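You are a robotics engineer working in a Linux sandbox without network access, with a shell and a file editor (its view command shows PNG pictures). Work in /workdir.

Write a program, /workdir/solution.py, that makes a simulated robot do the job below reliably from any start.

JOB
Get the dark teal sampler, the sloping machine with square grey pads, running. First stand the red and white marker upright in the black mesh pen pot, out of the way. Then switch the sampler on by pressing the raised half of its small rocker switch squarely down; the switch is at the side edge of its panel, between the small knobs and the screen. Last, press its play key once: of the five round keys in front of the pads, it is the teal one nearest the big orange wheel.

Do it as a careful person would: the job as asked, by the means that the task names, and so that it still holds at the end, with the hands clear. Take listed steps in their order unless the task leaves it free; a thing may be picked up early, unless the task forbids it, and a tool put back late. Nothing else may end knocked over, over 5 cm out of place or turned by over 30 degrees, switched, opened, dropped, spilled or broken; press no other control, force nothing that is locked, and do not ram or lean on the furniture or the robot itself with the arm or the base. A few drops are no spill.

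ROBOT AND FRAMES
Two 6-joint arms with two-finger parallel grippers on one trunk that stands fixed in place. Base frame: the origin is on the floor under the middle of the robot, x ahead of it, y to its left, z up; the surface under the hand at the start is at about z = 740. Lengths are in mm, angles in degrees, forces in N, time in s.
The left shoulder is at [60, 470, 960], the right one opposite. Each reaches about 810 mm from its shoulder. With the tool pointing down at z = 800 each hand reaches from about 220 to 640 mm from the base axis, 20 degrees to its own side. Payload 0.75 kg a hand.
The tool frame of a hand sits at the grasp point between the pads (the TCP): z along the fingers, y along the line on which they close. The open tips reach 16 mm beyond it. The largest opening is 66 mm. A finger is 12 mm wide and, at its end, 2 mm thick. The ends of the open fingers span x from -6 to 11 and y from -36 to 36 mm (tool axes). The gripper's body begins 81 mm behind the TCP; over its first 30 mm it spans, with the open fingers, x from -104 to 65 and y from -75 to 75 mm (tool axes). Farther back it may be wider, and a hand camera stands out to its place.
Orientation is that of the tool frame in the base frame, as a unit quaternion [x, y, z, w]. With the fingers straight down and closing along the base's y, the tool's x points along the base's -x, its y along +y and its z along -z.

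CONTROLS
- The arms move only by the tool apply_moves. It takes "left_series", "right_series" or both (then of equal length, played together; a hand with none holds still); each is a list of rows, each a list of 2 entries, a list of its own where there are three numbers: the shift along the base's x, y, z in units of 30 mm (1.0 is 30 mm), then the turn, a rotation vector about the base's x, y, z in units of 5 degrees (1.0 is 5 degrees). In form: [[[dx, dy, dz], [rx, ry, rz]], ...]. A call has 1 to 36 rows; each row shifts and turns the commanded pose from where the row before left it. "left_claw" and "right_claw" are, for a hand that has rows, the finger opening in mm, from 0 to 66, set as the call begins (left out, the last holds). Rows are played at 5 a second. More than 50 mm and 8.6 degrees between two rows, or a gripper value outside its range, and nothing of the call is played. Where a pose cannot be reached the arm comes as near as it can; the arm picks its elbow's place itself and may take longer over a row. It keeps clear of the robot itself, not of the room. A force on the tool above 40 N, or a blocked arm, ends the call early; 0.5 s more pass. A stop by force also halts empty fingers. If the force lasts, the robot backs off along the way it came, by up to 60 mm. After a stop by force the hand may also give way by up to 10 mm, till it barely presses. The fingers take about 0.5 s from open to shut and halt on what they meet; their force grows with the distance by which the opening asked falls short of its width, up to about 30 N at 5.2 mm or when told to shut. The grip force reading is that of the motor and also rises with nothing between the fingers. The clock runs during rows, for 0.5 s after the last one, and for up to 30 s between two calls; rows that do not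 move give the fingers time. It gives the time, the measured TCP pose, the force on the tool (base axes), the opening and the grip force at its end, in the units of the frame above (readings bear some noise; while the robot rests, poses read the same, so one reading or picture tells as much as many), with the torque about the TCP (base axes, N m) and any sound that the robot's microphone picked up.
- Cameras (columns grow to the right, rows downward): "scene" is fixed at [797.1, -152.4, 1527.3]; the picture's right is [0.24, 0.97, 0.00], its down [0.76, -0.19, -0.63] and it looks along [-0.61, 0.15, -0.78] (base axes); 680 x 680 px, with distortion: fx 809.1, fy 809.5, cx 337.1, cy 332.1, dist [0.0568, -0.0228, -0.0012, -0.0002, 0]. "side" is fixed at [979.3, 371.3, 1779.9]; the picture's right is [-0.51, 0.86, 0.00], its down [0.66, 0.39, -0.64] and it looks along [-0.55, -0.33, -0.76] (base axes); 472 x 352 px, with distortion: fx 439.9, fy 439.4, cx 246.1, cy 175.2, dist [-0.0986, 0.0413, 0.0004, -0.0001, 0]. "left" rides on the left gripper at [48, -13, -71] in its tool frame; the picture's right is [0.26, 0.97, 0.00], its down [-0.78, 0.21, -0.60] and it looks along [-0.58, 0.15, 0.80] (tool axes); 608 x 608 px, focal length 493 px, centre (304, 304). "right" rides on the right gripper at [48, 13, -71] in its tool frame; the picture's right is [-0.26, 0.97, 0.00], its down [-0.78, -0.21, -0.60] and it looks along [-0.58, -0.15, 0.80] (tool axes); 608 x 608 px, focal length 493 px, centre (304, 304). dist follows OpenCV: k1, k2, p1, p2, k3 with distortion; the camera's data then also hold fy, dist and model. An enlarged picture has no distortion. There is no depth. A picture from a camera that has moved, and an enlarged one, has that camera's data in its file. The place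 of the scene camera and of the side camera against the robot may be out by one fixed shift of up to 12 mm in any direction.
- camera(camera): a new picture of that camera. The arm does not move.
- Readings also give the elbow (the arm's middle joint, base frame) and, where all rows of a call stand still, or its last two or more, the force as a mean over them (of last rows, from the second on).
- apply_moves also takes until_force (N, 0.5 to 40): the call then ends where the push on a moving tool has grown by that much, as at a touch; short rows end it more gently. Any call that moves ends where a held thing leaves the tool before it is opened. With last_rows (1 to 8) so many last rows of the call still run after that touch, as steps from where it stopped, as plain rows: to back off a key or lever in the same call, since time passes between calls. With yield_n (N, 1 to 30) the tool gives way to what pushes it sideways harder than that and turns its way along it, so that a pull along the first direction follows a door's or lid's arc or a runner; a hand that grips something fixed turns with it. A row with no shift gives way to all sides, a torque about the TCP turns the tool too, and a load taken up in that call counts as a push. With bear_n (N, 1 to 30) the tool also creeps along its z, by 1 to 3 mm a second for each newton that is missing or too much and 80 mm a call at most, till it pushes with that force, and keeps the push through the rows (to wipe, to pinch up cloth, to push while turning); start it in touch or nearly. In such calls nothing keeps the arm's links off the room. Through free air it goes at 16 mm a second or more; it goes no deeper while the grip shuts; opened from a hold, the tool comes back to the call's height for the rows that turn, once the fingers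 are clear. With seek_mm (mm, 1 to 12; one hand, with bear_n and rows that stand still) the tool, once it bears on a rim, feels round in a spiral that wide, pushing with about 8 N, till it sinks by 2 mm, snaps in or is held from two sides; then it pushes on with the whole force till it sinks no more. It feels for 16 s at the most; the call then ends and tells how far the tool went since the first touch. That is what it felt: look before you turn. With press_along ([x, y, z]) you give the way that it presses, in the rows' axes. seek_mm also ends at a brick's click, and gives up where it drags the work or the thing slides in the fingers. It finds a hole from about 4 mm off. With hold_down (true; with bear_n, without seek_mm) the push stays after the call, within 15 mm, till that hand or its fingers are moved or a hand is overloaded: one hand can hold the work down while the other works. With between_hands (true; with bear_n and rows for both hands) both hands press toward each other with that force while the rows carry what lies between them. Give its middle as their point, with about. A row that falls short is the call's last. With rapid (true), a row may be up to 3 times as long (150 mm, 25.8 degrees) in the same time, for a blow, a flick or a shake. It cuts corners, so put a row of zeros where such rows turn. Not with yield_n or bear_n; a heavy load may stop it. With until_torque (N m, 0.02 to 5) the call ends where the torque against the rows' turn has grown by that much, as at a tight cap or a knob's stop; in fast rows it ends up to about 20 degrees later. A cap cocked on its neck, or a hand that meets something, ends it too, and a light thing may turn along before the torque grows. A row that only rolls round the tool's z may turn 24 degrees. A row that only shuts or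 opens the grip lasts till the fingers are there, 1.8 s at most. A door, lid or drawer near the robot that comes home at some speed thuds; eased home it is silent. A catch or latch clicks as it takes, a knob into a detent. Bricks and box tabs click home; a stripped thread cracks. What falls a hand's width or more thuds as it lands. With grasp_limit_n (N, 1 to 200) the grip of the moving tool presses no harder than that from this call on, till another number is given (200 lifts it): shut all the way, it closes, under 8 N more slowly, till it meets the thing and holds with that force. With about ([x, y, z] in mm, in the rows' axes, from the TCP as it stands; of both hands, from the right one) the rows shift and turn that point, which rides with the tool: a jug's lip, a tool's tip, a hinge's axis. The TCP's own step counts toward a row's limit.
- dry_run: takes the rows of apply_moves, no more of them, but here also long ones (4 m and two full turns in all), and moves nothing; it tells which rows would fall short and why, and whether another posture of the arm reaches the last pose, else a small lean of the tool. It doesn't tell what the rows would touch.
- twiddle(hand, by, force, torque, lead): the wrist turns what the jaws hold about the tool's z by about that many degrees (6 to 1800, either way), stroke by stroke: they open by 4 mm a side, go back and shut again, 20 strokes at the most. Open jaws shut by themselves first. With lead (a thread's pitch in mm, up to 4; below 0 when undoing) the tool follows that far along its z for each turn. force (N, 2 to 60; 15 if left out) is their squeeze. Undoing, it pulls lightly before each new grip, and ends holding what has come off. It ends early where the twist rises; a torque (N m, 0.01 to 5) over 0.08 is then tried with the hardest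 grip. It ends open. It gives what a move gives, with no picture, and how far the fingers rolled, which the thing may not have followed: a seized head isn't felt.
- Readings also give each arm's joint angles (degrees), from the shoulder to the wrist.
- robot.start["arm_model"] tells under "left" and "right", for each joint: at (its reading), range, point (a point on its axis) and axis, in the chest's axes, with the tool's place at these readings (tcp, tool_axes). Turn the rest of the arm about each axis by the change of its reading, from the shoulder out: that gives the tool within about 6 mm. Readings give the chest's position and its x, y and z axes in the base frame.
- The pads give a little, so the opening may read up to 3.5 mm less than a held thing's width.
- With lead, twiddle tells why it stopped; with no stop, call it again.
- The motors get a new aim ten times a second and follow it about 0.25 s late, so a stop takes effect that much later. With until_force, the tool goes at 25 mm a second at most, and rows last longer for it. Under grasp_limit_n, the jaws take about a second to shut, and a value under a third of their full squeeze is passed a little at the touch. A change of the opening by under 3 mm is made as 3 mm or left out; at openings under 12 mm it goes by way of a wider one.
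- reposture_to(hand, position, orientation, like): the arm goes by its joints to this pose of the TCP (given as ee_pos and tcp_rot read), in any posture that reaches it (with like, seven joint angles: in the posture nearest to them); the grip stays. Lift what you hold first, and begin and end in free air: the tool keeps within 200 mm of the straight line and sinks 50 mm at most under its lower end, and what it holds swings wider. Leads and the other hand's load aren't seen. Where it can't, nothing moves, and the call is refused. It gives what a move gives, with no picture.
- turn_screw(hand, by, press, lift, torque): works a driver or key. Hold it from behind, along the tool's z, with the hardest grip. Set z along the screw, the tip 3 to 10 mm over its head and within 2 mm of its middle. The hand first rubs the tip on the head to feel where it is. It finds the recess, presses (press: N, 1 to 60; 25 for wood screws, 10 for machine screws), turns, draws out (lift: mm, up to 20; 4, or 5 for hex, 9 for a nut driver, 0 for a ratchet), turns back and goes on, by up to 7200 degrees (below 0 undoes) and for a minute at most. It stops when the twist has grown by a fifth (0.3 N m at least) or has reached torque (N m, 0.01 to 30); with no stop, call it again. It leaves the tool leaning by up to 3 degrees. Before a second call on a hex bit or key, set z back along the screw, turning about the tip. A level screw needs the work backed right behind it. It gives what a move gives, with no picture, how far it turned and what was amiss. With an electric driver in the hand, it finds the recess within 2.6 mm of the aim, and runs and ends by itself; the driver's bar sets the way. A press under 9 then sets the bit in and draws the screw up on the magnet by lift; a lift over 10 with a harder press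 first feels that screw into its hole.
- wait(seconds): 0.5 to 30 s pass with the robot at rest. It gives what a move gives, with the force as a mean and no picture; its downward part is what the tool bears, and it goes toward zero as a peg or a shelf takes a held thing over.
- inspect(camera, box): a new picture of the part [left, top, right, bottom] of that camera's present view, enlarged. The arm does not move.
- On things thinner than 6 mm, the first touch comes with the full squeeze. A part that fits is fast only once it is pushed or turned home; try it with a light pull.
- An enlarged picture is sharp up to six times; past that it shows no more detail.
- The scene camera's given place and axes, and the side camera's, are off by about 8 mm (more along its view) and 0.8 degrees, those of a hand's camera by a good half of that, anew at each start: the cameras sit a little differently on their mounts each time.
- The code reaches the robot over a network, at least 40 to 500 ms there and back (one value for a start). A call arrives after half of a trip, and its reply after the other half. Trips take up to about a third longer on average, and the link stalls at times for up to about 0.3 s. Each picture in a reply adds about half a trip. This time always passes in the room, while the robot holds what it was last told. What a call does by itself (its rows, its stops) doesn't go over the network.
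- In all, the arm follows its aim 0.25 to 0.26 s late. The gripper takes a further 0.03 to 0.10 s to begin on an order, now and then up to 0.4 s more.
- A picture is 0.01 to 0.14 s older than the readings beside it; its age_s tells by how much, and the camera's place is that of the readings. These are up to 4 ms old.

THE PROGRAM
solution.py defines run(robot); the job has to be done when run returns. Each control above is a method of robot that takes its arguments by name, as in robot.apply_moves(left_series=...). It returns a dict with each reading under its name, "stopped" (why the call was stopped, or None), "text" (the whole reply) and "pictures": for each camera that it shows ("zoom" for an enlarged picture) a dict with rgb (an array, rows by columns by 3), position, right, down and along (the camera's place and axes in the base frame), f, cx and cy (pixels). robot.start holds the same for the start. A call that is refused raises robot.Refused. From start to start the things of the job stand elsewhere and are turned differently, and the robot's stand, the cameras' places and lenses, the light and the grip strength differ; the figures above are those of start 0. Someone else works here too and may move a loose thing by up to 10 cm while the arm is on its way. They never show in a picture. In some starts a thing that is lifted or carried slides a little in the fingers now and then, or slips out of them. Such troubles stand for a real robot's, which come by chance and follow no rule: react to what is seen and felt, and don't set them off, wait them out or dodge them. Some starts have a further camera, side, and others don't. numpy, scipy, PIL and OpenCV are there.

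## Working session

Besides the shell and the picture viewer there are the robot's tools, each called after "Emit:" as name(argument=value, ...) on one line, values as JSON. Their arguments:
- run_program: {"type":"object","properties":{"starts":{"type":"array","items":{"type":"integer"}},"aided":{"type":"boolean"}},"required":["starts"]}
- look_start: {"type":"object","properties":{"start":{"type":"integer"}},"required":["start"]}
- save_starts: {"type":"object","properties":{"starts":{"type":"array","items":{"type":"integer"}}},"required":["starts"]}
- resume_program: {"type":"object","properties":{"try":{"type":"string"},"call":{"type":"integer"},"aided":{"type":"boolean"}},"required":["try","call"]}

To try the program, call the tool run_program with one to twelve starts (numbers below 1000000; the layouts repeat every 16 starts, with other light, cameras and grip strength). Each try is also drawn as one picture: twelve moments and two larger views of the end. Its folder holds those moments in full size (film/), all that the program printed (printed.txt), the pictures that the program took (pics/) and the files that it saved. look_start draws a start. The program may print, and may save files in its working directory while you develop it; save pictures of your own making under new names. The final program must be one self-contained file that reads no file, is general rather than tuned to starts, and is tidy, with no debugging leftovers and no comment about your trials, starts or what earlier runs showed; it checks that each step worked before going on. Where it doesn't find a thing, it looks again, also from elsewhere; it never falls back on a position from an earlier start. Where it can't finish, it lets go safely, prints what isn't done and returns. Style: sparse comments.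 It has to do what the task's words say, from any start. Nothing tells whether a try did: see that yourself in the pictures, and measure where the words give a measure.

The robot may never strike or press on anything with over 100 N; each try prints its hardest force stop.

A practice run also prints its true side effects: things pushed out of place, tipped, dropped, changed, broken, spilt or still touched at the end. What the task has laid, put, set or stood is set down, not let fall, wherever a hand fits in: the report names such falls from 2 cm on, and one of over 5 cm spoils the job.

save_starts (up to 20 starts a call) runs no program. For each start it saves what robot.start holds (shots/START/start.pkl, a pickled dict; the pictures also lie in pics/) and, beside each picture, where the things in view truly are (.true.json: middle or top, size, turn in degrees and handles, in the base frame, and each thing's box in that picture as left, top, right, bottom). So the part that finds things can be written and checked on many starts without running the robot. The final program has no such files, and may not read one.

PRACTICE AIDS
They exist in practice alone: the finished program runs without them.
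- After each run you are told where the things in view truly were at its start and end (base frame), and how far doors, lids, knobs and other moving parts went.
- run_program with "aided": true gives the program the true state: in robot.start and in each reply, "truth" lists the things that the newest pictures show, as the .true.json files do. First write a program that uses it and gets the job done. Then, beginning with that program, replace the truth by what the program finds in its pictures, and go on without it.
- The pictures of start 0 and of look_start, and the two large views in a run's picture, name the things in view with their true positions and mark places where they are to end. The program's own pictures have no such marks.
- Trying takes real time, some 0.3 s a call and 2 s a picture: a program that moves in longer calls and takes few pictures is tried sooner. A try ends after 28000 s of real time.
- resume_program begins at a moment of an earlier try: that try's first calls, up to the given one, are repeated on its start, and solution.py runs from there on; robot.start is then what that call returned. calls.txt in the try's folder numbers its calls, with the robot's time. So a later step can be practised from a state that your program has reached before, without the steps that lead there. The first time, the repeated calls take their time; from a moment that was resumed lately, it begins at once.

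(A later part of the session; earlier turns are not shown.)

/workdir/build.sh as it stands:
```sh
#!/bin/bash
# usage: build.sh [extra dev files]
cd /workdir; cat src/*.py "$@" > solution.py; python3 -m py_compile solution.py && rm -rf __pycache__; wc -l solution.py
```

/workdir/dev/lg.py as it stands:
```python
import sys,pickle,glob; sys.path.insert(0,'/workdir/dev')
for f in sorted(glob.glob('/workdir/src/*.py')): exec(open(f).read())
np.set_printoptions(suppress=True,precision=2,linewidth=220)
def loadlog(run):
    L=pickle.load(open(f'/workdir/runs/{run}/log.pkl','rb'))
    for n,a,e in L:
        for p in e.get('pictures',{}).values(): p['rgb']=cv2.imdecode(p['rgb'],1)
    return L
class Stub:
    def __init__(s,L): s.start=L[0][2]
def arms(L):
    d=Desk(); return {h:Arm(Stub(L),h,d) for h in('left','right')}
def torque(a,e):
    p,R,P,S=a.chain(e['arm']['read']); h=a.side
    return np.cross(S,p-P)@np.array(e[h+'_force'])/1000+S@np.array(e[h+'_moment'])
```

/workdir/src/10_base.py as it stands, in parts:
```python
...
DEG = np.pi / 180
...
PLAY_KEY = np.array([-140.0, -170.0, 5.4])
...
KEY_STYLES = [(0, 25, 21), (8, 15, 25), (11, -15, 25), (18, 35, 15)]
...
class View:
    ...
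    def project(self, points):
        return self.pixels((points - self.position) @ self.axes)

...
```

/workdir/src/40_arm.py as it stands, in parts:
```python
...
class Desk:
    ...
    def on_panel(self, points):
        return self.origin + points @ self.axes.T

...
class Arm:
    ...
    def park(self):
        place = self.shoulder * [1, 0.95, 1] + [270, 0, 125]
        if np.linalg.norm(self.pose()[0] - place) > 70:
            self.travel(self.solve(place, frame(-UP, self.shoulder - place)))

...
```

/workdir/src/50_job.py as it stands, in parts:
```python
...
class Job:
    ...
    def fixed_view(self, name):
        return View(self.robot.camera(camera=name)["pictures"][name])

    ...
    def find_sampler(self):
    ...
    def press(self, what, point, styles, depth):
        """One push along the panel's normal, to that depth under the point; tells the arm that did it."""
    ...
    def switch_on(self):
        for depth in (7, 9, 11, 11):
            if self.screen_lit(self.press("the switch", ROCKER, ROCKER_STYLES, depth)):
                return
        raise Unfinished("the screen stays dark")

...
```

```bash
cd /workdir; n(){ grep -v "reply \[\]" runs/$1/notes.txt | sed 's/ band .*//' | cut -c1-200; }; for s in 7 6 11 12 14; do echo start $s; n 027_start$s | sed -n '/press plan/,$p' | grep -v "press plan\|fit \|sightings"; done
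```

```text
start 7
#48 t=126 travel l [  5.  -16.5 102.6   0.   93.9  -0.1] at [ 328.5  447.  1082.9] miss [-1.5  0.5 -2.2]
#49 t=131 travel r [21.7 29.6 63.2 25.9 72.3 63.3] at [ 540.4 -190.1 1002.9] miss [-1.3 -1.4 -0.1]
#51 t=136 travel r [ 30.6  16.8  87.2  -1.   35.9 161.5] at [ 545.3 -184.3 1002.5] miss [-0.3  0.7 -1.9]
#53 t=142 travel r [  8.4  14.7 109.3  83.5  39.6  64.1] at [ 537.2 -271.9  967.5] miss [-0.8 -0.3 -2.1]
#56 t=158 travel r [  37.7   32.5   57.6  -25.5   74.7 -104.6] at [ 556.7 -190.9 1006.8] miss [-0.3  0.5  0.4]
#58 t=162 travel r [  71.4   33.3   82.9  -32.5   53.3 -127.5] at [311.    6.  872.5] miss [ 0.6 -0.2  1. ]
#59 t=162 fingers right 54
#60 t=173 travel r [41.8 52.5 49.6 -6.9 32.6  7.6] at [597.2  -7.8 890.5] miss [-0.1 -1.5 -1.9]
#61 t=174 line r [598.8  -5.6 875.4] miss [-0.2 -0.2 -0.6] [-0.   0.2 -0. ] F [-21.7, -19.1, 1.9] op 65.9 el 50
#62 t=176 line r [600.1  -5.  861.5] miss [ 1.2 -0.8 -0.4] [-0.4 -0.5  0. ] F [-18.1, -16.0, 3.6] op 65.9 el 50
#63 t=177 line r [601.1  -4.5 850.6] miss [0.1 0.4 0. ] [0.2 0.1 0. ] F [-21.9, -18.8, 4.5] op 65.9 el 49
#64 t=181 reply ['heard: click']
#65 t=183 line r [599.9  -4.8 864.9] miss [ 0.3 -0.2 -0.6] [ 0.2 -0.1  0.4] F [24.4, 21.3, -6.1] op 65.9 el 50
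#66 t=184 line r [597.3  -6.3 892.4] miss [0.2 0.9 1.1] [ 0.  -0.2  0.1] F [1.2, -0.4, -8.4] op 65.9 el 49
#66 t=184 CLICKS right 7 1
#67 t=192 travel r [15.  26.8 63.6 34.3 58.7 91. ] at [ 605.5 -225.2 1056.4] miss [-0.7 -1.  -0.5]
#68 t=192 GLOW 1.00
#69 t=199 travel r [ 31.3  29.4  89.4 -41.5  45.5  46.3] at [ 565.8 -272.3  888.8] miss [1.3 1.1 1.8]
#70 t=201 line r [ 566.  -272.7  870. ] miss [-0.6  0.6 -0.1] [ 0.1 -0.2  0. ] F [3.3, 3.1, 5.7] op 65.9 el 90
#71 t=202 line r [ 567.3 -272.1  856.1] miss [-1.8  0.1 -2. ] [-0.3  0.4  0. ] F [-8.9, -5.2, 4.0] op 65.9 el 90
#72 t=203 line r [ 568.3 -271.6  845.2] miss [0.  0.1 0.2] [0.2 0.1 0.1] F [-8.8, -2.8, 5.0] op 65.9 el 90
#73 t=207 reply ['heard: click, click, click']
#74 t=209 line r [ 567.1 -272.2  858.9] miss [ 0.2 -0.6 -1.4] [0.1 0.1 0.2] F [10.1, 6.6, -7.4] op 65.9 el 90
#75 t=211 line r [ 564.5 -273.4  887. ] miss [-0.7  0.3 -1.5] [0.3 0.1 0.1] F [-0.6, -1.6, -9.2] op 65.9 el 90
#75 t=211 CLICKS right 5 3
#76 t=216 travel r [  5.  -16.5 102.6  -0.   93.9  -0.1] at [ 330.6 -447.6 1085.5] miss [ 0.8 -1.1  0.4]
start 6
#48 t=122 travel l [ 45.4  52.   44.5 -19.7  62.6  68.9] at [553.7  57.1 883.4] miss [-0.9  3.2 -4.3]
#49 t=123 line l [556.2  54.6 870.8] miss [ 1.7 -1.9  2.2] [-0.4 -0.4 -0.1] F [-7.1, 5.8, 3.8] op 65.6 el 45
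#50 t=124 line l [557.4  55.2 856.9] miss [-0.6  3.1 -3.9] [0.4 0.5 0.2] F [5.4, -6.8, 6.5] op 65.6 el 47
#51 t=125 line l [558.4  55.7 845.9] miss [-0.2  2.5 -3. ] [0.5 0.4 0.2] F [-4.0, 3.8, 4.8] op 65.6 el 47
#52 t=127 travel l [ 45.4  52.   44.5 -19.7  62.6  68.9] at [555.   52.3 890.6] miss [ 0.4 -1.6  2.9]
#53 t=128 line l [556.2  54.6 870.8] miss [-0.8 -1.4 -0.9] [-0.2 -0.  -0.2] F [6.6, -8.9, 5.3] op 65.6 el 46
#54 t=130 line l [557.4  55.2 856.9] miss [-0.5 -0.   1.4] [-0.3 -0.  -0.2] F [4.2, -5.8, 6.4] op 65.6 el 48
#55 t=131 line l [558.4  55.7 845.9] miss [-0.5 -0.2 -1.1] [ 0.1  0.1 -0.1] F [-1.6, 0.6, 4.8] op 65.6 el 47
#56 t=134 reply ['heard: click']
#57 t=136 line l [556.5  54.8 860.3] miss [ 0.5 -0.7  2.3] [-0.5 -0.3 -0.2] F [9.9, -9.9, -6.2] op 65.6 el 47
#58 t=138 line l [554.6  53.9 887.7] miss [-2.6  0.5  0.4] [-0.4 -0.1 -0.3] F [3.8, -3.5, -7.3] op 65.6 el 47
#58 t=138 CLICKS left 7 1
#59 t=146 travel l [ 47.1  32.5  65.   -2.1  24.4 162.4] at [ 522.8  -25.9 1033.6] miss [-1.  -0.9 -2.3]
#60 t=146 GLOW 0.95
#62 t=155 travel l [  5.  -16.5 102.7   0.   93.9  -0.1] at [ 329.9  446.6 1086.4] miss [-0.2 -0.   1.3]
#63 t=161 travel r [ 26.7  37.2  48.1  25.5  79.9 104.8] at [ 536.7 -135.8 1014.7] miss [-0.9 -0.8  0.7]
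#65 t=168 travel r [ 37.7  12.6  93.   -1.1  34.4 161.6] at [ 487.8 -141.4 1003.2] miss [-1.8 -0.2 -3. ]
#67 t=173 travel r [23.9 14.1 95.1 44.5 45.2 74.1] at [ 490.1 -171.4  997.4] miss [ 0.6 -0.4  1.1]
#70 t=184 travel r [  45.    28.8   63.6  -25.9   72.8 -103.3] at [ 506.2 -140.2 1006.6] miss [-0.3  1.2 -1.3]
#72 t=188 travel r [  71.5   33.2   83.   -32.4   53.3 -127.5] at [308.6   4.6 871.9] miss [-1.6 -1.4 -0.7]
#73 t=188 fingers right 54
#75 t=199 travel r [ 24.3  26.1  95.2  42.6  43.6 -48.6] at [ 493.2 -175.7  887. ] miss [ 3.6 -1.6  0.6]
#76 t=200 line r [ 491.1 -173.4  869.4] miss [ 1.4 -0.7  4.2] [ 0.2 -0.2  0.3] F [3.8, 0.3, 6.4] op 66.0 el 95
#77 t=201 line r [ 492.4 -172.7  855.5] miss [ 0.4 -0.1  1.1] [-0.1 -0.2  0.1] F [0.3, -1.6, 5.2] op 66.0 el 96
#78 t=202 line r [ 493.4 -172.3  844.6] miss [ 0.8 -0.2 -1.3] [-0.4  0.1  0.1] F [1.0, -0.7, 4.6] op 66.0 el 95
#79 t=206 reply ['heard: click']
#80 t=207 line r [ 492.9 -173.1  857.7] miss [-2.4  1.3 -1.6] [-0.1  0.3  0.5] F [-1.5, 0.7, -9.3] op 66.0 el 95
#81 t=209 line r [ 489.6 -174.1  886.4] miss [-0.6 -0.8 -1.9] [-0.2  0.4  0. ] F [-0.2, 0.8, -9.6] op 66.0 el 95
#81 t=209 CLICKS right 5 1
#82 t=214 travel r [  5.  -16.5 102.7  -0.   93.9  -0.1] at [ 330.8 -447.2 1085.1] miss [ 0.7 -0.8 -0. ]
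start 11
#75 t=167 travel l [ 45.3  56.9  40.6 -27.8  53.2  87.1] at [591.2  38.9 874.4] miss [-1.2  0.5 -3.9]
#76 t=168 line l [594.   39.  861.4] miss [ 1.2 -0.7  1.7] [-0.4 -0.2 -0.2] F [-0.5, 0.0, 4.9] op 65.5 el 42
#77 t=169 line l [595.3  39.6 847.5] miss [-0.4  1.8 -3.1] [0.5 0.4 0.4] F [-1.9, 1.1, 4.1] op 65.5 el 42
#78 t=170 line l [596.3  40.1 836.6] miss [-0.8  0.9 -1.2] [0.5 0.4 0.2] F [2.4, -3.2, 5.5] op 65.5 el 42
#79 t=174 reply ['heard: click']
#80 t=176 line l [594.   40.3 851.4] miss [ 0.3 -0.2  2.1] [-0.3 -0.4 -0. ] F [-2.0, 2.1, -8.0] op 65.5 el 42
#81 t=177 line l [592.4  38.3 878.4] miss [-0.2  0.3  2.9] [-0.3  0.1  0.3] F [-1.6, 1.9, -8.4] op 65.5 el 41
#81 t=177 CLICKS left 7 1
#82 t=182 travel l [ 45.6  43.7  45.5  -1.4  32.8 161.6] at [ 564.1  -41.8 1028.6] miss [-0.9  0.9 -6.2]
#83 t=182 GLOW 0.94
#85 t=193 travel l [  5.  -16.5 102.7  -0.   93.9  -0. ] at [ 329.6  445.4 1086.9] miss [-0.4 -1.1  1.9]
#86 t=198 travel r [25.3 30.  62.4 25.8 72.6 63.5] at [ 523.7 -158.7 1000.1] miss [-1.2 -0.7 -3.2]
#88 t=203 travel r [ 34.4  20.9  80.9  -0.9  38.2 161.3] at [ 544.4 -140.2 1000.5] miss [ 1.   0.8 -4.2]
#90 t=208 travel r [ 13.4  17.6 104.2  81.3  39.   67.7] at [ 541.3 -229.   969.7] miss [ 0.2 -1.6 -1.9]
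#93 t=223 travel r [  41.3   38.2   47.4  -25.    78.6 -106.8] at [ 554.4 -147.1 1010.9] miss [ 0.8 -0.4  3.2]
#95 t=230 travel r [  71.4   33.1   82.9  -32.4   53.4 -127.6] at [308.2   7.4 874.5] miss [-2.2  1.5  1.4]
#96 t=230 fingers right 54
#98 t=242 travel r [ 21.6  32.2  84.3  39.7  47.  -43.8] at [ 536.6 -183.5  882.9] miss [-1.  -3.3 -4.7]
#99 t=243 line r [ 539.1 -179.5  870.7] miss [ 1.  -1.6 -0.7] [ 0.  -0.3  0.1] F [-15.2, -5.1, 2.1] op 66.0 el 85
#100 t=244 line r [ 540.4 -178.9  856.7] miss [1.4 1.1 0.9] [ 0.  -0.3 -0. ] F [-14.3, -6.4, 2.8] op 66.0 el 84
#101 t=245 line r [ 541.4 -178.4  845.8] miss [1.2 1.3 2.4] [ 0.1 -0.4  0.2] F [4.5, 1.2, 5.6] op 66.0 el 84
#102 t=246 travel r [ 21.6  32.2  84.3  39.7  47.  -43.8] at [ 537.7 -179.4  889.7] miss [0.1 0.8 2.1]
#103 t=248 line r [ 539.1 -179.5  870.7] miss [0.7 1.2 1.3] [ 0.1 -0.2  0.1] F [4.3, 1.7, 6.3] op 66.0 el 84
#104 t=249 line r [ 540.4 -178.9  856.7] miss [-0.6 -0.1 -1. ] [-0.2  0.3 -0.1] F [-0.8, -0.3, 5.0] op 66.0 el 85
#105 t=250 line r [ 541.4 -178.4  845.8] miss [-1.1 -0.6 -2.2] [-0.3  0.7 -0.1] F [-5.2, -2.6, 3.8] op 66.0 el 85
#106 t=253 reply ['heard: click']
#107 t=255 line r [ 538.8 -179.7  859.9] miss [2.6 0.5 4.4] [ 0.1 -0.6 -0.1] F [0.0, 0.9, -7.9] op 66.0 el 84
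#108 t=256 line r [ 537.6 -180.2  887.6] miss [ 0.3 -0.3  0.7] [-0.2  0.3 -0.1] F [-1.2, -0.7, -9.0] op 66.0 el 84
#108 t=256 CLICKS right 5 1
#109 t=261 travel r [  5.  -16.5 102.7  -0.   93.9  -0. ] at [ 329.4 -446.2 1086.1] miss [-0.6  0.3  1.1]
start 12
#46 t=105 travel l [ 41.6  51.2  48.7 -30.   57.4  76.7] at [598.3 102.2 883.3] miss [-2.1 -1.3 -4.4]
#47 t=106 line l [601.9 104.2 870.7] miss [-1.7 -1.6 -1.2] [ 0.2  0.1 -0.2] F [4.4, -4.8, 5.5] op 65.6 el 50
#48 t=107 line l [603.2 104.8 856.8] miss [ 0.5 -0.  -0.3] [-0.1 -0.1  0.1] F [3.7, -3.7, 4.7] op 65.6 el 50
#49 t=108 line l [604.2 105.3 845.9] miss [ 0.7  0.6 -0.3] [-0.1  0.1  0.1] F [1.9, -2.9, 5.0] op 65.6 el 50
#50 t=112 reply ['heard: click']
#51 t=114 line l [603.5 105.2 861. ] miss [0.8 0.5 1.1] [-0.5 -0.1  0.1] F [8.2, -5.7, -7.4] op 65.6 el 50
#52 t=115 line l [600.4 103.5 887.7] miss [-0.3 -0.2 -0.7] [-0.5  0.2  0.2] F [-0.7, 2.2, -8.4] op 65.6 el 49
#52 t=115 CLICKS left 7 1
#53 t=122 travel l [ 42.   33.   64.1  -2.1  24.8 162.4] at [ 567.7   16.1 1035. ] miss [ 0.2 -0.6 -1. ]
#54 t=122 GLOW 0.98
#55 t=129 travel l [  5.  -16.5 102.7  -0.   93.9  -0. ] at [ 330.8  446.8 1082.1] miss [ 0.8  0.3 -2.9]
#56 t=134 travel r [26.6 25.7 76.9 39.7 49.  81.8] at [ 534.5 -124.7  997.4] miss [-0.3  0.4  0. ]
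#58 t=138 travel r [ 38.5  27.2  70.4  -0.8  42.4 161.2] at [ 542.4  -88.1 1005.5] miss [-0.7 -0.1 -1.4]
#61 t=151 travel r [  49.5   29.2   70.4  -38.5   51.8 -123.5] at [520.3 -81.6 999.3] miss [-0.8 -0.6 -1.2]
#63 t=154 travel r [  32.    25.5   75.     5.7   39.7 -168.7] at [ 569.  -139.5  996. ] miss [ 2.1 -1.  -1.5]
#65 t=158 travel r [  71.4   33.1   82.7  -32.3   53.5 -127.7] at [310.4   6.9 876.8] miss [0.  0.6 3.2]
#66 t=158 fingers right None
#67 t=161 travel r [  66.6   17.4  109.6  -38.    45.8 -116.6] at [ 310.5 -111.6  873. ] miss [-0.9 -0.5 -0.7]
#68 t=161 fingers right 54
#69 t=168 travel r [ 38.5  35.7  78.3 -36.8  42.1  28.7] at [ 570.5 -168.   886.8] miss [-0.8 -1.8 -1.5]
#70 t=169 line r [ 572.8 -165.4  871.4] miss [1.4 0.3 0.8] [ 0.1  0.2 -0.2] F [-14.3, -10.7, 2.9] op 65.9 el 78
#71 t=170 line r [ 574.1 -164.8  857.4] miss [ 0.5 -0.3 -1.4] [-0.  -0.1 -0.3] F [4.4, 2.6, 4.0] op 65.9 el 79
#72 t=171 line r [ 575.1 -164.3  846.5] miss [-0.8 -0.3 -0.9] [-0.2 -0.2 -0. ] F [0.5, 0.6, 4.6] op 65.9 el 79
#73 t=175 reply ['heard: click']
#74 t=176 line r [ 573.  -165.3  859.9] miss [ 0.3 -0.1 -0.7] [-0.2 -0.2 -0.1] F [8.7, 5.7, -7.7] op 65.9 el 79
#75 t=177 line r [ 571.3 -166.1  888.3] miss [1.  1.2 0.3] [-0.1 -0.5  0.3] F [1.6, 1.6, -9.3] op 65.9 el 78
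#75 t=177 CLICKS right 5 1
#76 t=183 travel r [  5.  -16.5 102.7   0.   93.9  -0. ] at [ 329.9 -447.7 1086.5] miss [-0.1 -1.2  1.5]
start 14
#47 t=111 travel l [  5.  -16.5 102.7  -0.   93.9  -0. ] at [ 330.1  448.4 1085.6] miss [0.1 2.1 0.6]
#48 t=116 travel r [ 22.6  34.4  53.1  25.8  78.  103.8] at [ 552.3 -175.2 1013.1] miss [ 0.9 -1.  -0.1]
#50 t=120 travel r [ 33.7   9.7  97.1  -1.2  33.1 161.8] at [ 496.8 -182.2 1004.2] miss [-1.2 -1.3 -1.6]
#52 t=126 travel r [19.4 11.1 99.5 45.7 44.5 72.1] at [ 493.8 -212.6  996.6] miss [-0.6 -1.3  1.5]
#55 t=136 travel r [  43.6   38.    47.   -25.8   80.5 -144.1] at [ 536.  -133.1 1006.2] miss [-1.6 -0.1 -5.4]
#57 t=144 travel r [  71.4   33.4   82.7  -32.4   53.3 -127.5] at [310.9   8.8 869.7] miss [ 0.4  2.4 -2.1]
#58 t=144 fingers right 54
#59 t=154 travel r [ 47.2  51.8  48.3 -14.6  46.    0.9] at [548.2   3.2 887.8] miss [-0.5 -0.8  2.9]
#60 t=155 line r [550.2   4.7 868. ] miss [-0.1 -0.6  0.9] [ 0.2  0.  -0.1] F [-5.4, -3.5, 2.8] op 66.0 el 49
#61 t=156 line r [551.5   5.3 854.1] miss [-0.2 -0.7 -2.6] [-0.4  0.3  0.2] F [-16.1, -17.3, 2.0] op 66.0 el 49
#62 t=157 line r [552.5   5.8 843.1] miss [0.4 0.1 1.3] [ 0.2 -0.3  0.2] F [3.8, 4.1, 5.2] op 66.0 el 49
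#63 t=162 reply ['heard: click']
#64 t=163 line r [551.8   5.3 856.5] miss [ 1.  -0.8 -3.5] [-0.5  0.  -0.2] F [14.9, 15.7, -5.4] op 66.0 el 49
#65 t=165 line r [548.7   3.9 884.9] miss [-1.2 -0.2 -4.8] [-0.8  0.3  0.2] F [0.0, -0.4, -7.6] op 66.0 el 48
#65 t=165 CLICKS right 7 1
#67 t=176 travel r [16.9 19.8 74.5 36.1 56.  87.6] at [ 565.1 -215.6 1054.5] miss [-0.6 -0.4 -3.6]
#68 t=176 GLOW 1.01
#69 t=183 travel r [ 19.1  24.2  98.5  44.3  43.  -50.7] at [ 501.9 -215.6  888.7] miss [0.9 0.8 2.2]
#70 t=184 line r [ 502.6 -215.7  869.5] miss [ 0.  -0.1 -1.2] [-0.4 -0.1  0.1] F [1.5, -0.5, 5.6] op 66.0 el 99
#71 t=185 line r [ 503.9 -215.1  855.6] miss [-0.4  0.9  1.1] [ 0.2 -0.2  0. ] F [3.5, 0.6, 5.7] op 66.0 el 99
#72 t=186 line r [ 504.9 -214.6  844.6] miss [-0.5 -0.  -1. ] [-0.1  0.  -0. ] F [-4.9, -2.0, 5.3] op 66.0 el 99
#73 t=190 reply ['heard: click']
#74 t=192 line r [ 503.1 -215.3  858. ] miss [-1.2 -0.3 -3.1] [-0.1  0.3  0.4] F [9.5, 5.2, -7.2] op 66.0 el 99
#75 t=193 line r [ 501.1 -216.5  886.4] miss [-1.7 -1.9 -2.8] [-0.4  0.4  0.1] F [-0.2, 1.9, -8.5] op 66.0 el 99
#75 t=193 CLICKS right 5 1
#76 t=197 travel r [  5.  -16.5 102.6   0.   93.9  -0.1] at [ 328.3 -446.9 1083.3] miss [-1.5 -0.2 -1.7]
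```

View /workdir/runs/027_start14/film.png

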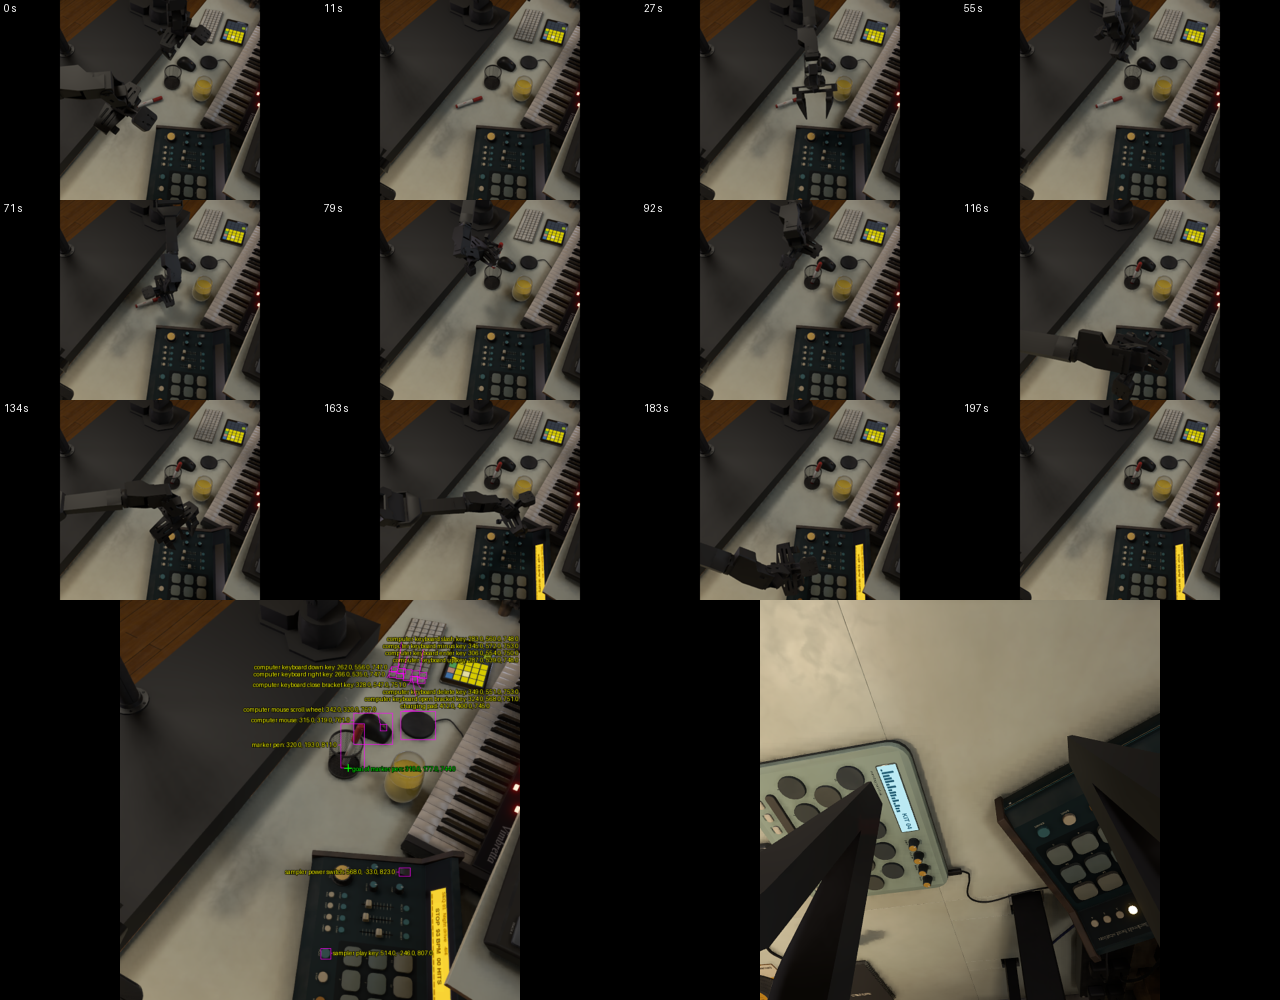

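```bash
cd /workdir; cat > dev/scr.py <<'EOF'


def run(robot):
    job = Job(robot)
    job.find_sampler()
    shots = []
    def shot(name):
        arm = job.arms[1]; arm.park()
        v = job.fixed_view('scene'); uv = v.project(job.desk.on_panel(np.array([(x, y, 0) for x in (-170, 90) for y in (20, -370)], float)))
        box = [int(max(uv[:, 0].min(), 0)), int(max(uv[:, 1].min(), 0)), int(min(uv[:, 0].max() + 20, 679)), int(min(uv[:, 1].max(), 679))]
        z = robot.inspect(camera='scene', box=box)['pictures']['zoom']['rgb']
        cv2.imwrite('z_%d_%s.png' % (len(shots), name), np.asarray(z)[..., ::-1]); shots.append(name)
    job.switch_on(); shot('on')
    print(job.press('key', PLAY_KEY, KEY_STYLES, 5).clicks); shot('play1')
    robot.wait(seconds=3); shot('play1b')
    print(job.press('pad', np.array([-90., -210, 6]), KEY_STYLES, 6).clicks); shot('pad')
    print(job.press('key', PLAY_KEY, KEY_STYLES, 5).clicks); shot('play2')
EOF
./build.sh dev/scr.py dev/spy.py
```

```text
1356 solution.py
```

Emit:
run_program(starts=[9], aided=true)

```text
start 9: the program ran to its end; ended at 213 s after 74 calls; force stops 0; side effects: sampler pad2 was pressed out of turn; picture: runs/028_start9/film.png
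truly, at the start (base frame, mm): marker pen middle [253.0, 185.0, 749.0], turned -110.0 degrees; pen pot top [368.0, 230.0, 744.0], turned -116.0 degrees; sampler power switch middle [618.0, 67.0, 822.0], turned to -12.0 degrees (shut -12.0, open 12.0); sampler play key middle [564.0, -146.0, 807.0], slid to -0.0 (shut 0.0, open 2.0); pen pot middle [368.0, 230.0, 789.0], turned -116.0 degrees; sampler bar key middle [516.0, -46.0, 806.0], slid to -0.0 (shut 0.0, open 2.0); sampler step key middle [525.0, -66.0, 806.0], slid to -0.0 (shut 0.0, open 2.0); sampler tap key middle [535.0, -85.0, 806.0], slid to -0.0 (shut 0.0, open 2.0); drinking glass middle [516.0, 286.0, 799.0], turned -90.0 degrees; sampler tempo wheel middle [514.0, 0.0, 814.0], turned to 90.0 degrees (shut 0.0, open 270.0); sampler undo key middle [544.0, -105.0, 806.0], slid to -0.0 (shut 0.0, open 2.0); sampler loop key middle [540.0, -35.0, 808.0], slid to -0.0 (shut 0.0, open 2.0); sampler song key middle [549.0, -55.0, 808.0], slid to -0.0 (shut 0.0, open 2.0); sampler trim key middle [558.0, -75.0, 808.0], slid to -0.0 (shut 0.0, open 2.0); sampler load key middle [567.0, -94.0, 808.0], slid to -0.0 (shut 0.0, open 2.0); computer mouse scroll wheel middle [392.0, 421.0, 767.0], turned to -0.0 degrees (shut 0.0, open 360.0)
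truly, at the end (base frame, mm): marker pen middle [253.0, 185.0, 749.0], turned -110.0 degrees; pen pot top [368.0, 230.0, 744.0], turned -116.0 degrees; sampler power switch middle [619.0, 67.0, 823.0], turned to 12.0 degrees (shut -12.0, open 12.0); sampler play key middle [564.0, -146.0, 807.0], slid to -0.0 (shut 0.0, open 2.0); computer mouse scroll wheel middle [392.0, 421.0, 767.0], turned to -0.0 degrees (shut 0.0, open 360.0); computer mouse middle [365.0, 419.0, 761.0], turned -92.0 degrees; charging pad middle [462.0, 500.0, 745.0], turned -90.0 degrees; pen pot middle [368.0, 230.0, 789.0], turned -116.0 degrees; pad controller pad eleven middle [518.0, -554.0, 762.0], slid to -0.0 (shut 0.0, open 2.0); drinking glass middle [516.0, 286.0, 799.0], turned -90.0 degrees; computer keyboard right key middle [316.0, 635.0, 747.0], slid to -0.0 (shut 0.0, open 2.0); computer keyboard up key middle [337.0, 639.0, 748.0], slid to -0.0 (shut 0.0, open 2.0); computer keyboard close bracket key middle [378.0, 647.0, 751.0], slid to -0.0 (shut 0.0, open 2.0); computer keyboard enter key middle [356.0, 654.0, 750.0], slid to -0.0 (shut 0.0, open 2.0); computer keyboard delete key middle [399.0, 651.0, 753.0], slid to -0.0 (shut 0.0, open 2.0); computer keyboard down key middle [312.0, 656.0, 747.0], slid to -0.0 (shut 0.0, open 2.0)
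truly, parts that move: sampler power switch turns from -12 (shut) to 12 (open) degrees: -12 at the start, -12 to 12 on the way, 12 at the end; sampler play key slides from 0 (shut) to 2 (open) mm: -0 at the start, -0 to 2 on the way, -0 at the end; sampler bar key slides from 0 (shut) to 2 (open) mm: -0 at the start, -0 to -0 on the way, -0 at the end; sampler step key slides from 0 (shut) to 2 (open) mm: -0 at the start, -0 to -0 on the way, -0 at the end; sampler tap key slides from 0 (shut) to 2 (open) mm: -0 at the start, -0 to -0 on the way, -0 at the end; sampler tempo wheel turns from 0 (shut) to 270 (open) degrees: 90 at the start, 90 to 90 on the way, 90 at the end; sampler undo key slides from 0 (shut) to 2 (open) mm: -0 at the start, -0 to -0 on the way, -0 at the end; sampler loop key slides from 0 (shut) to 2 (open) mm: -0 at the start, -0 to -0 on the way, -0 at the end
press l 7 clicks 1
press r 5 clicks 1
1
press r 6 clicks 1
1
press r 5 clicks 1
1
calls 75 pics 21 cpu 11
```

```bash
cd /workdir; ls runs/028_start9; python3 - <<'EOF'
import cv2,glob,numpy as np
fs=sorted(glob.glob('runs/028_start9/z_*.png')); ims=[cv2.imread(f) for f in fs]; print(fs,[i.shape for i in ims])
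h=520; ims=[cv2.resize(i,(int(i.shape[1]*h/i.shape[0]),h)) for i in ims]
ims=[(np.clip((i/255.)**0.7,0,1)*255).astype(np.uint8) for i in ims]
ims.append(np.zeros_like(ims[0]))
w=min(i.shape[1] for i in ims); ims=[i[:,:w] for i in ims]
cv2.imwrite('view/a.png',np.vstack([np.hstack(ims[:3]),np.hstack(ims[3:])]))
EOF
```

```text
calls.txt
film
film.png
log.pkl
notes.txt
pics
printed.txt
solution.py
z_0_on.png
z_1_play1.png
z_2_play1b.png
z_3_pad.png
z_4_play2.png
['runs/028_start9/z_0_on.png', 'runs/028_start9/z_1_play1.png', 'runs/028_start9/z_2_play1b.png', 'runs/028_start9/z_3_pad.png', 'runs/028_start9/z_4_play2.png'] [(680, 680, 3), (680, 680, 3), (680, 680, 3), (680, 680, 3), (680, 680, 3)]
```

View /workdir/view/a.png

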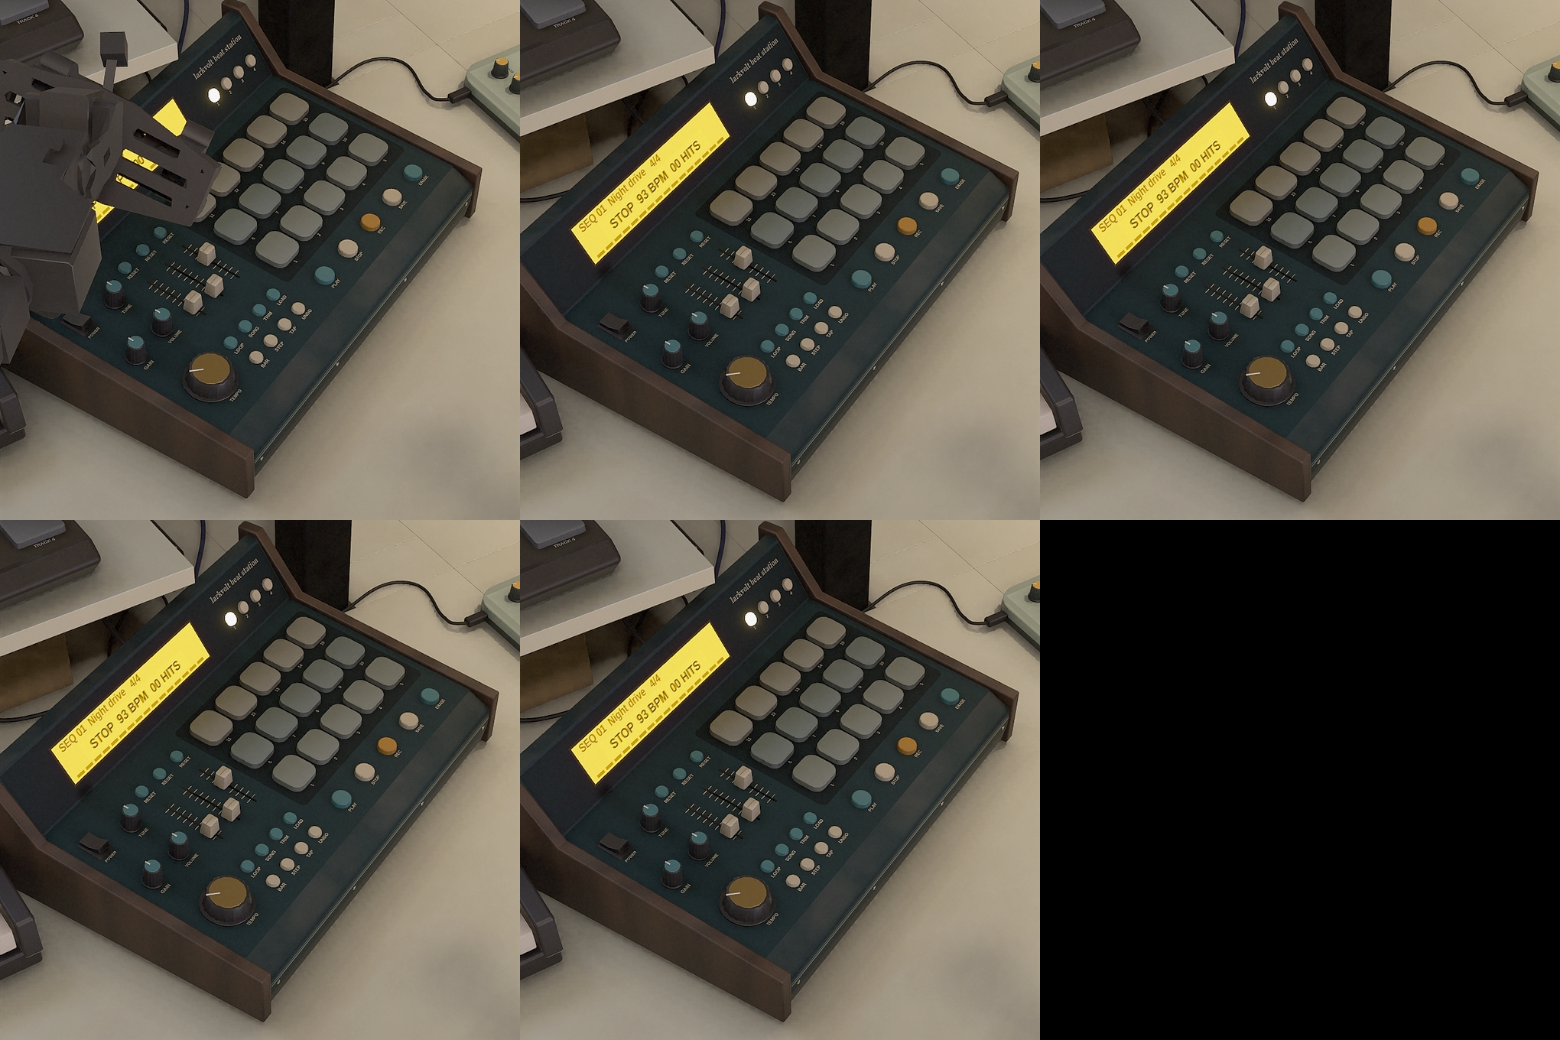

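```bash
cd /workdir; ls dev; cat dev/ka.py; python3 dev/ka.py 025; python3 dev/ka.py 026; cat > dev/st.py <<'EOF'
from lg import *
L=loadlog(sys.argv[1]); a=arms(L)['right']
for i in map(int,sys.argv[2:]):
    n,args,e=L[i-1]; r=np.array(args['right_series']).reshape(-1,6)*[30,30,30,5,5,5]
    print(i,'read',e['arm']['read']/DEG,'aim-read',(e['arm']['aim']-e['arm']['read'])/DEG,'sense',e['arm']['sense'],e['right_ee_pos'],e['right_force']); print(r)
EOF
cd dev; python3 st.py 027_start7 72 73 74
```

```text
ba.py
cam.py
cover.py
e1.py
e2.py
e3.py
e4.py
err.py
err2.py
fake.py
fing.py
fr.py
fr2.py
fr3.py
g.py
g2.py
k1.py
k2.py
ka.py
kin.py
lag.py
lg.py
m1.py
m2.py
montage.py
panel.py
pics.py
scr.py
show.py
spy.py
src_v1
t1.py
t2.py
t3.py
t4.py
truth.py
x1.py
x2.py
x3.py
x4.py
xlib.py
import sys,json,glob,collections,numpy as np
R=[dict(r,run=f.split('/')[-2]) for p in sys.argv[1:] for f in sorted(glob.glob(f'/workdir/runs/{p}*/res.json')) for r in json.load(open(f))]
def table(rows,cols,ev,ok=lambda r:True):
    C=sorted({str(r[cols]) for r in R})
    print(' '*18,*[c.ljust(14) for c in C],'all')
    for k in sorted({str(r[rows]) for r in R})+['all']:
        o=[]
        for c in C+['all']:
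            S=[r for r in R if k in('all',str(r[rows])) and c in('all',str(r[cols])) and ok(r)]
            o.append(('%d/%d'%(sum(map(ev,S)),len(S))).ljust(14))
        print(k.ljust(18),*o)
print('DOWN doubles'); table('style','down',lambda r:r['d']>1,lambda r:r['d']>0)
print('UP extra'); table('style','up',lambda r:r['u']+r['x']>0,lambda r:r['d']>0)
table('run','style',lambda r:r['d']+r['u']+r['x']>1,lambda r:r['d']>0)
print('no click',sum(r['d']==0 for r in R),'stops',sum(r['st'] for r in R),sum(r['st2'] for r in R),len(R))
table('down','up',lambda r:r['u']+r['x']>0,lambda r:r['d']>0)
DOWN doubles
                   [1.2, 5]       [14, 5]        [2.5, 5]       [6, 5]         all
[0, 30, 66]        0/9            1/14           3/18           0/12           4/53          
[15, 25, 0]        2/19           3/13           4/13           1/9            10/54         
[15, 25, 66]       0/14           0/8            0/19           1/14           1/55          
[30, 30, 0]        0/14           4/16           3/11           5/13           12/54         
[30, 30, 66]       0/16           3/12           3/15           0/12           6/55          
all                2/72           11/63          13/76          7/60           33/271        
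UP extra
                   ['line', 2]    ['line', 5]    ['sh', 10]     ['sh', 35]     ['sh', 3]      all
[0, 30, 66]        3/10           2/9            2/10           1/15           4/9            12/53         
[15, 25, 0]        6/17           1/9            2/10           2/6            8/12           19/54         
[15, 25, 66]       1/16           1/14           2/6            0/8            0/11           4/55          
[30, 30, 0]        1/9            0/15           6/11           2/10           5/9            14/54         
[30, 30, 66]       0/8            0/14           2/9            0/12           6/12           8/55          
all                11/60          4/61           14/46          5/51           23/53          57/271        
                   [0, 30, 66]    [15, 25, 0]    [15, 25, 66]   [30, 30, 0]    [30, 30, 66]   all
025_start0         3/14           3/14           1/14           7/14           2/14           16/70         
025_start11        5/14           7/14           1/14           6/13           7/14           26/69         
025_start12        5/11           10/12          2/13           7/13           3/13           27/62         
025_start3         1/14           5/14           1/14           3/14           2/14           12/70         
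all                14/53          25/54          5/55           23/54          14/55          81/271        
no click 3 stops 1 0 274
                   ['line', 2]    ['line', 5]    ['sh', 10]     ['sh', 35]     ['sh', 3]      all
[1.2, 5]           3/16           2/18           3/14           2/13           6/11           16/72         
[14, 5]            2/9            0/10           4/15           2/19           3/10           11/63         
[2.5, 5]           4/19           1/16           4/10           0/10           11/21          20/76         
[6, 5]             2/16           1/17           3/7            1/9            3/11           10/60         
all                11/60          4/61           14/46          5/51           23/53          57/271        
DOWN doubles
                   [-1.2, 1.2]    [0.6, 4.5]     [1.2, 3.2]     [1.2, 5]       all
[10, 18, 66]       1/29           2/33           1/28           3/27           7/117         
[15, 25, 66]       2/23           0/22           0/26           0/16           2/87          
[20, 35, 66]       2/18           8/23           2/18           4/28           16/87         
[25, 22, 66]       3/20           0/27           0/15           1/23           4/85          
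all                8/90           10/105         3/87           8/94           29/376        
UP extra
                   ['line', 14]   ['line', 3.5]  ['line', 5]    ['line', 8]    all
[10, 18, 66]       2/22           6/29           7/31           4/35           19/117        
[15, 25, 66]       3/17           2/29           4/29           1/12           10/87         
[20, 35, 66]       4/25           1/14           1/25           1/23           7/87          
[25, 22, 66]       4/21           0/23           0/22           1/19           5/85          
all                13/85          9/95           12/107         7/89           41/376        
                   [10, 18, 66]   [15, 25, 66]   [20, 35, 66]   [25, 22, 66]   all
026_start11        6/32           3/32           6/32           3/30           18/126        
026_start12        5/26           5/24           10/28          2/25           22/103        
026_start4         6/30           0/0            0/0            0/0            6/30          
026_start6         9/29           3/31           5/27           4/30           21/117        
all                26/117         11/87          21/87          9/85           67/376        
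no click 26 stops 1 0 402
                   ['line', 14]   ['line', 3.5]  ['line', 5]    ['line', 8]    all
[-1.2, 1.2]        9/24           2/21           5/27           2/18           18/90         
[0.6, 4.5]         1/23           2/26           2/26           2/30           7/105         
[1.2, 3.2]         2/18           2/18           4/31           2/20           10/87         
[1.2, 5]           1/20           3/30           1/23           1/21           6/94          
all                13/85          9/95           12/107         7/89           41/376        
72 read [ 31.64  33.94  90.48 -46.75  42.2   50.09] aim-read [-0.04 -0.32 -0.44 -0.54 -0.31  0.32] sense [-0.86  1.    0.15 -1.   -1.    1.  ] [566.2, -272.9, 846.7] [-8.8, -2.8, 5.0]
[[ 2.65 -0.44 -9.45  0.19 -0.24 -0.11]
 [ 0.    0.    0.    0.    0.    0.  ]]
73 read [ 31.55  35.25  90.34 -48.38  40.83  52.32] aim-read [-0.08 -0.02 -0.54  0.05 -0.14 -0.46] sense [-0.97  1.   -0.23 -1.   -1.    1.  ] [569.6, -271.7, 837.6] [-5.4, -1.0, 6.1]
[[ 0.14 -0.18 -1.03  0.12  0.12  0.02]
 [ 0.11  0.05 -0.92  0.   -0.    0.  ]
 [ 0.12  0.05 -0.91  0.   -0.    0.  ]
 [ 0.13  0.06 -0.9   0.   -0.01  0.  ]
 [ 0.14  0.07 -0.89  0.01 -0.01  0.  ]
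 [ 0.15  0.07 -0.88  0.01 -0.01  0.  ]
 [ 0.16  0.08 -0.87  0.01 -0.01  0.  ]
 [ 0.17  0.08 -0.86  0.01 -0.01  0.  ]
 [ 0.18  0.09 -0.85  0.01 -0.01  0.  ]
 [ 0.19  0.09 -0.84  0.01 -0.01  0.  ]
 [ 0.2   0.1  -0.83  0.01 -0.02  0.  ]
 [ 0.21  0.11 -0.82  0.01 -0.02  0.  ]
 [ 0.22  0.11 -0.81  0.01 -0.02  0.  ]
 [ 0.23  0.12 -0.8   0.01 -0.02  0.  ]
 [ 0.    0.    0.    0.    0.    0.  ]]
74 read [ 31.51  32.38  90.54 -45.34  43.09  48.12] aim-read [ 0.14 -2.49 -0.46  0.03  0.5  -0.06] sense [-0.24 -1.    0.34  1.    1.   -1.  ] [565.1, -274.2, 858.7] [10.1, 6.6, -7.4]
[[ 1.55  0.2  27.62  1.02 -1.68 -0.41]
 [-2.03 -0.58  4.92 -0.18  0.27  0.05]
 [-1.67 -0.37  5.36 -0.14  0.21  0.05]
 [-1.32 -0.15  5.8  -0.1   0.14  0.05]
 [ 0.    0.    0.    0.    0.    0.  ]]
```

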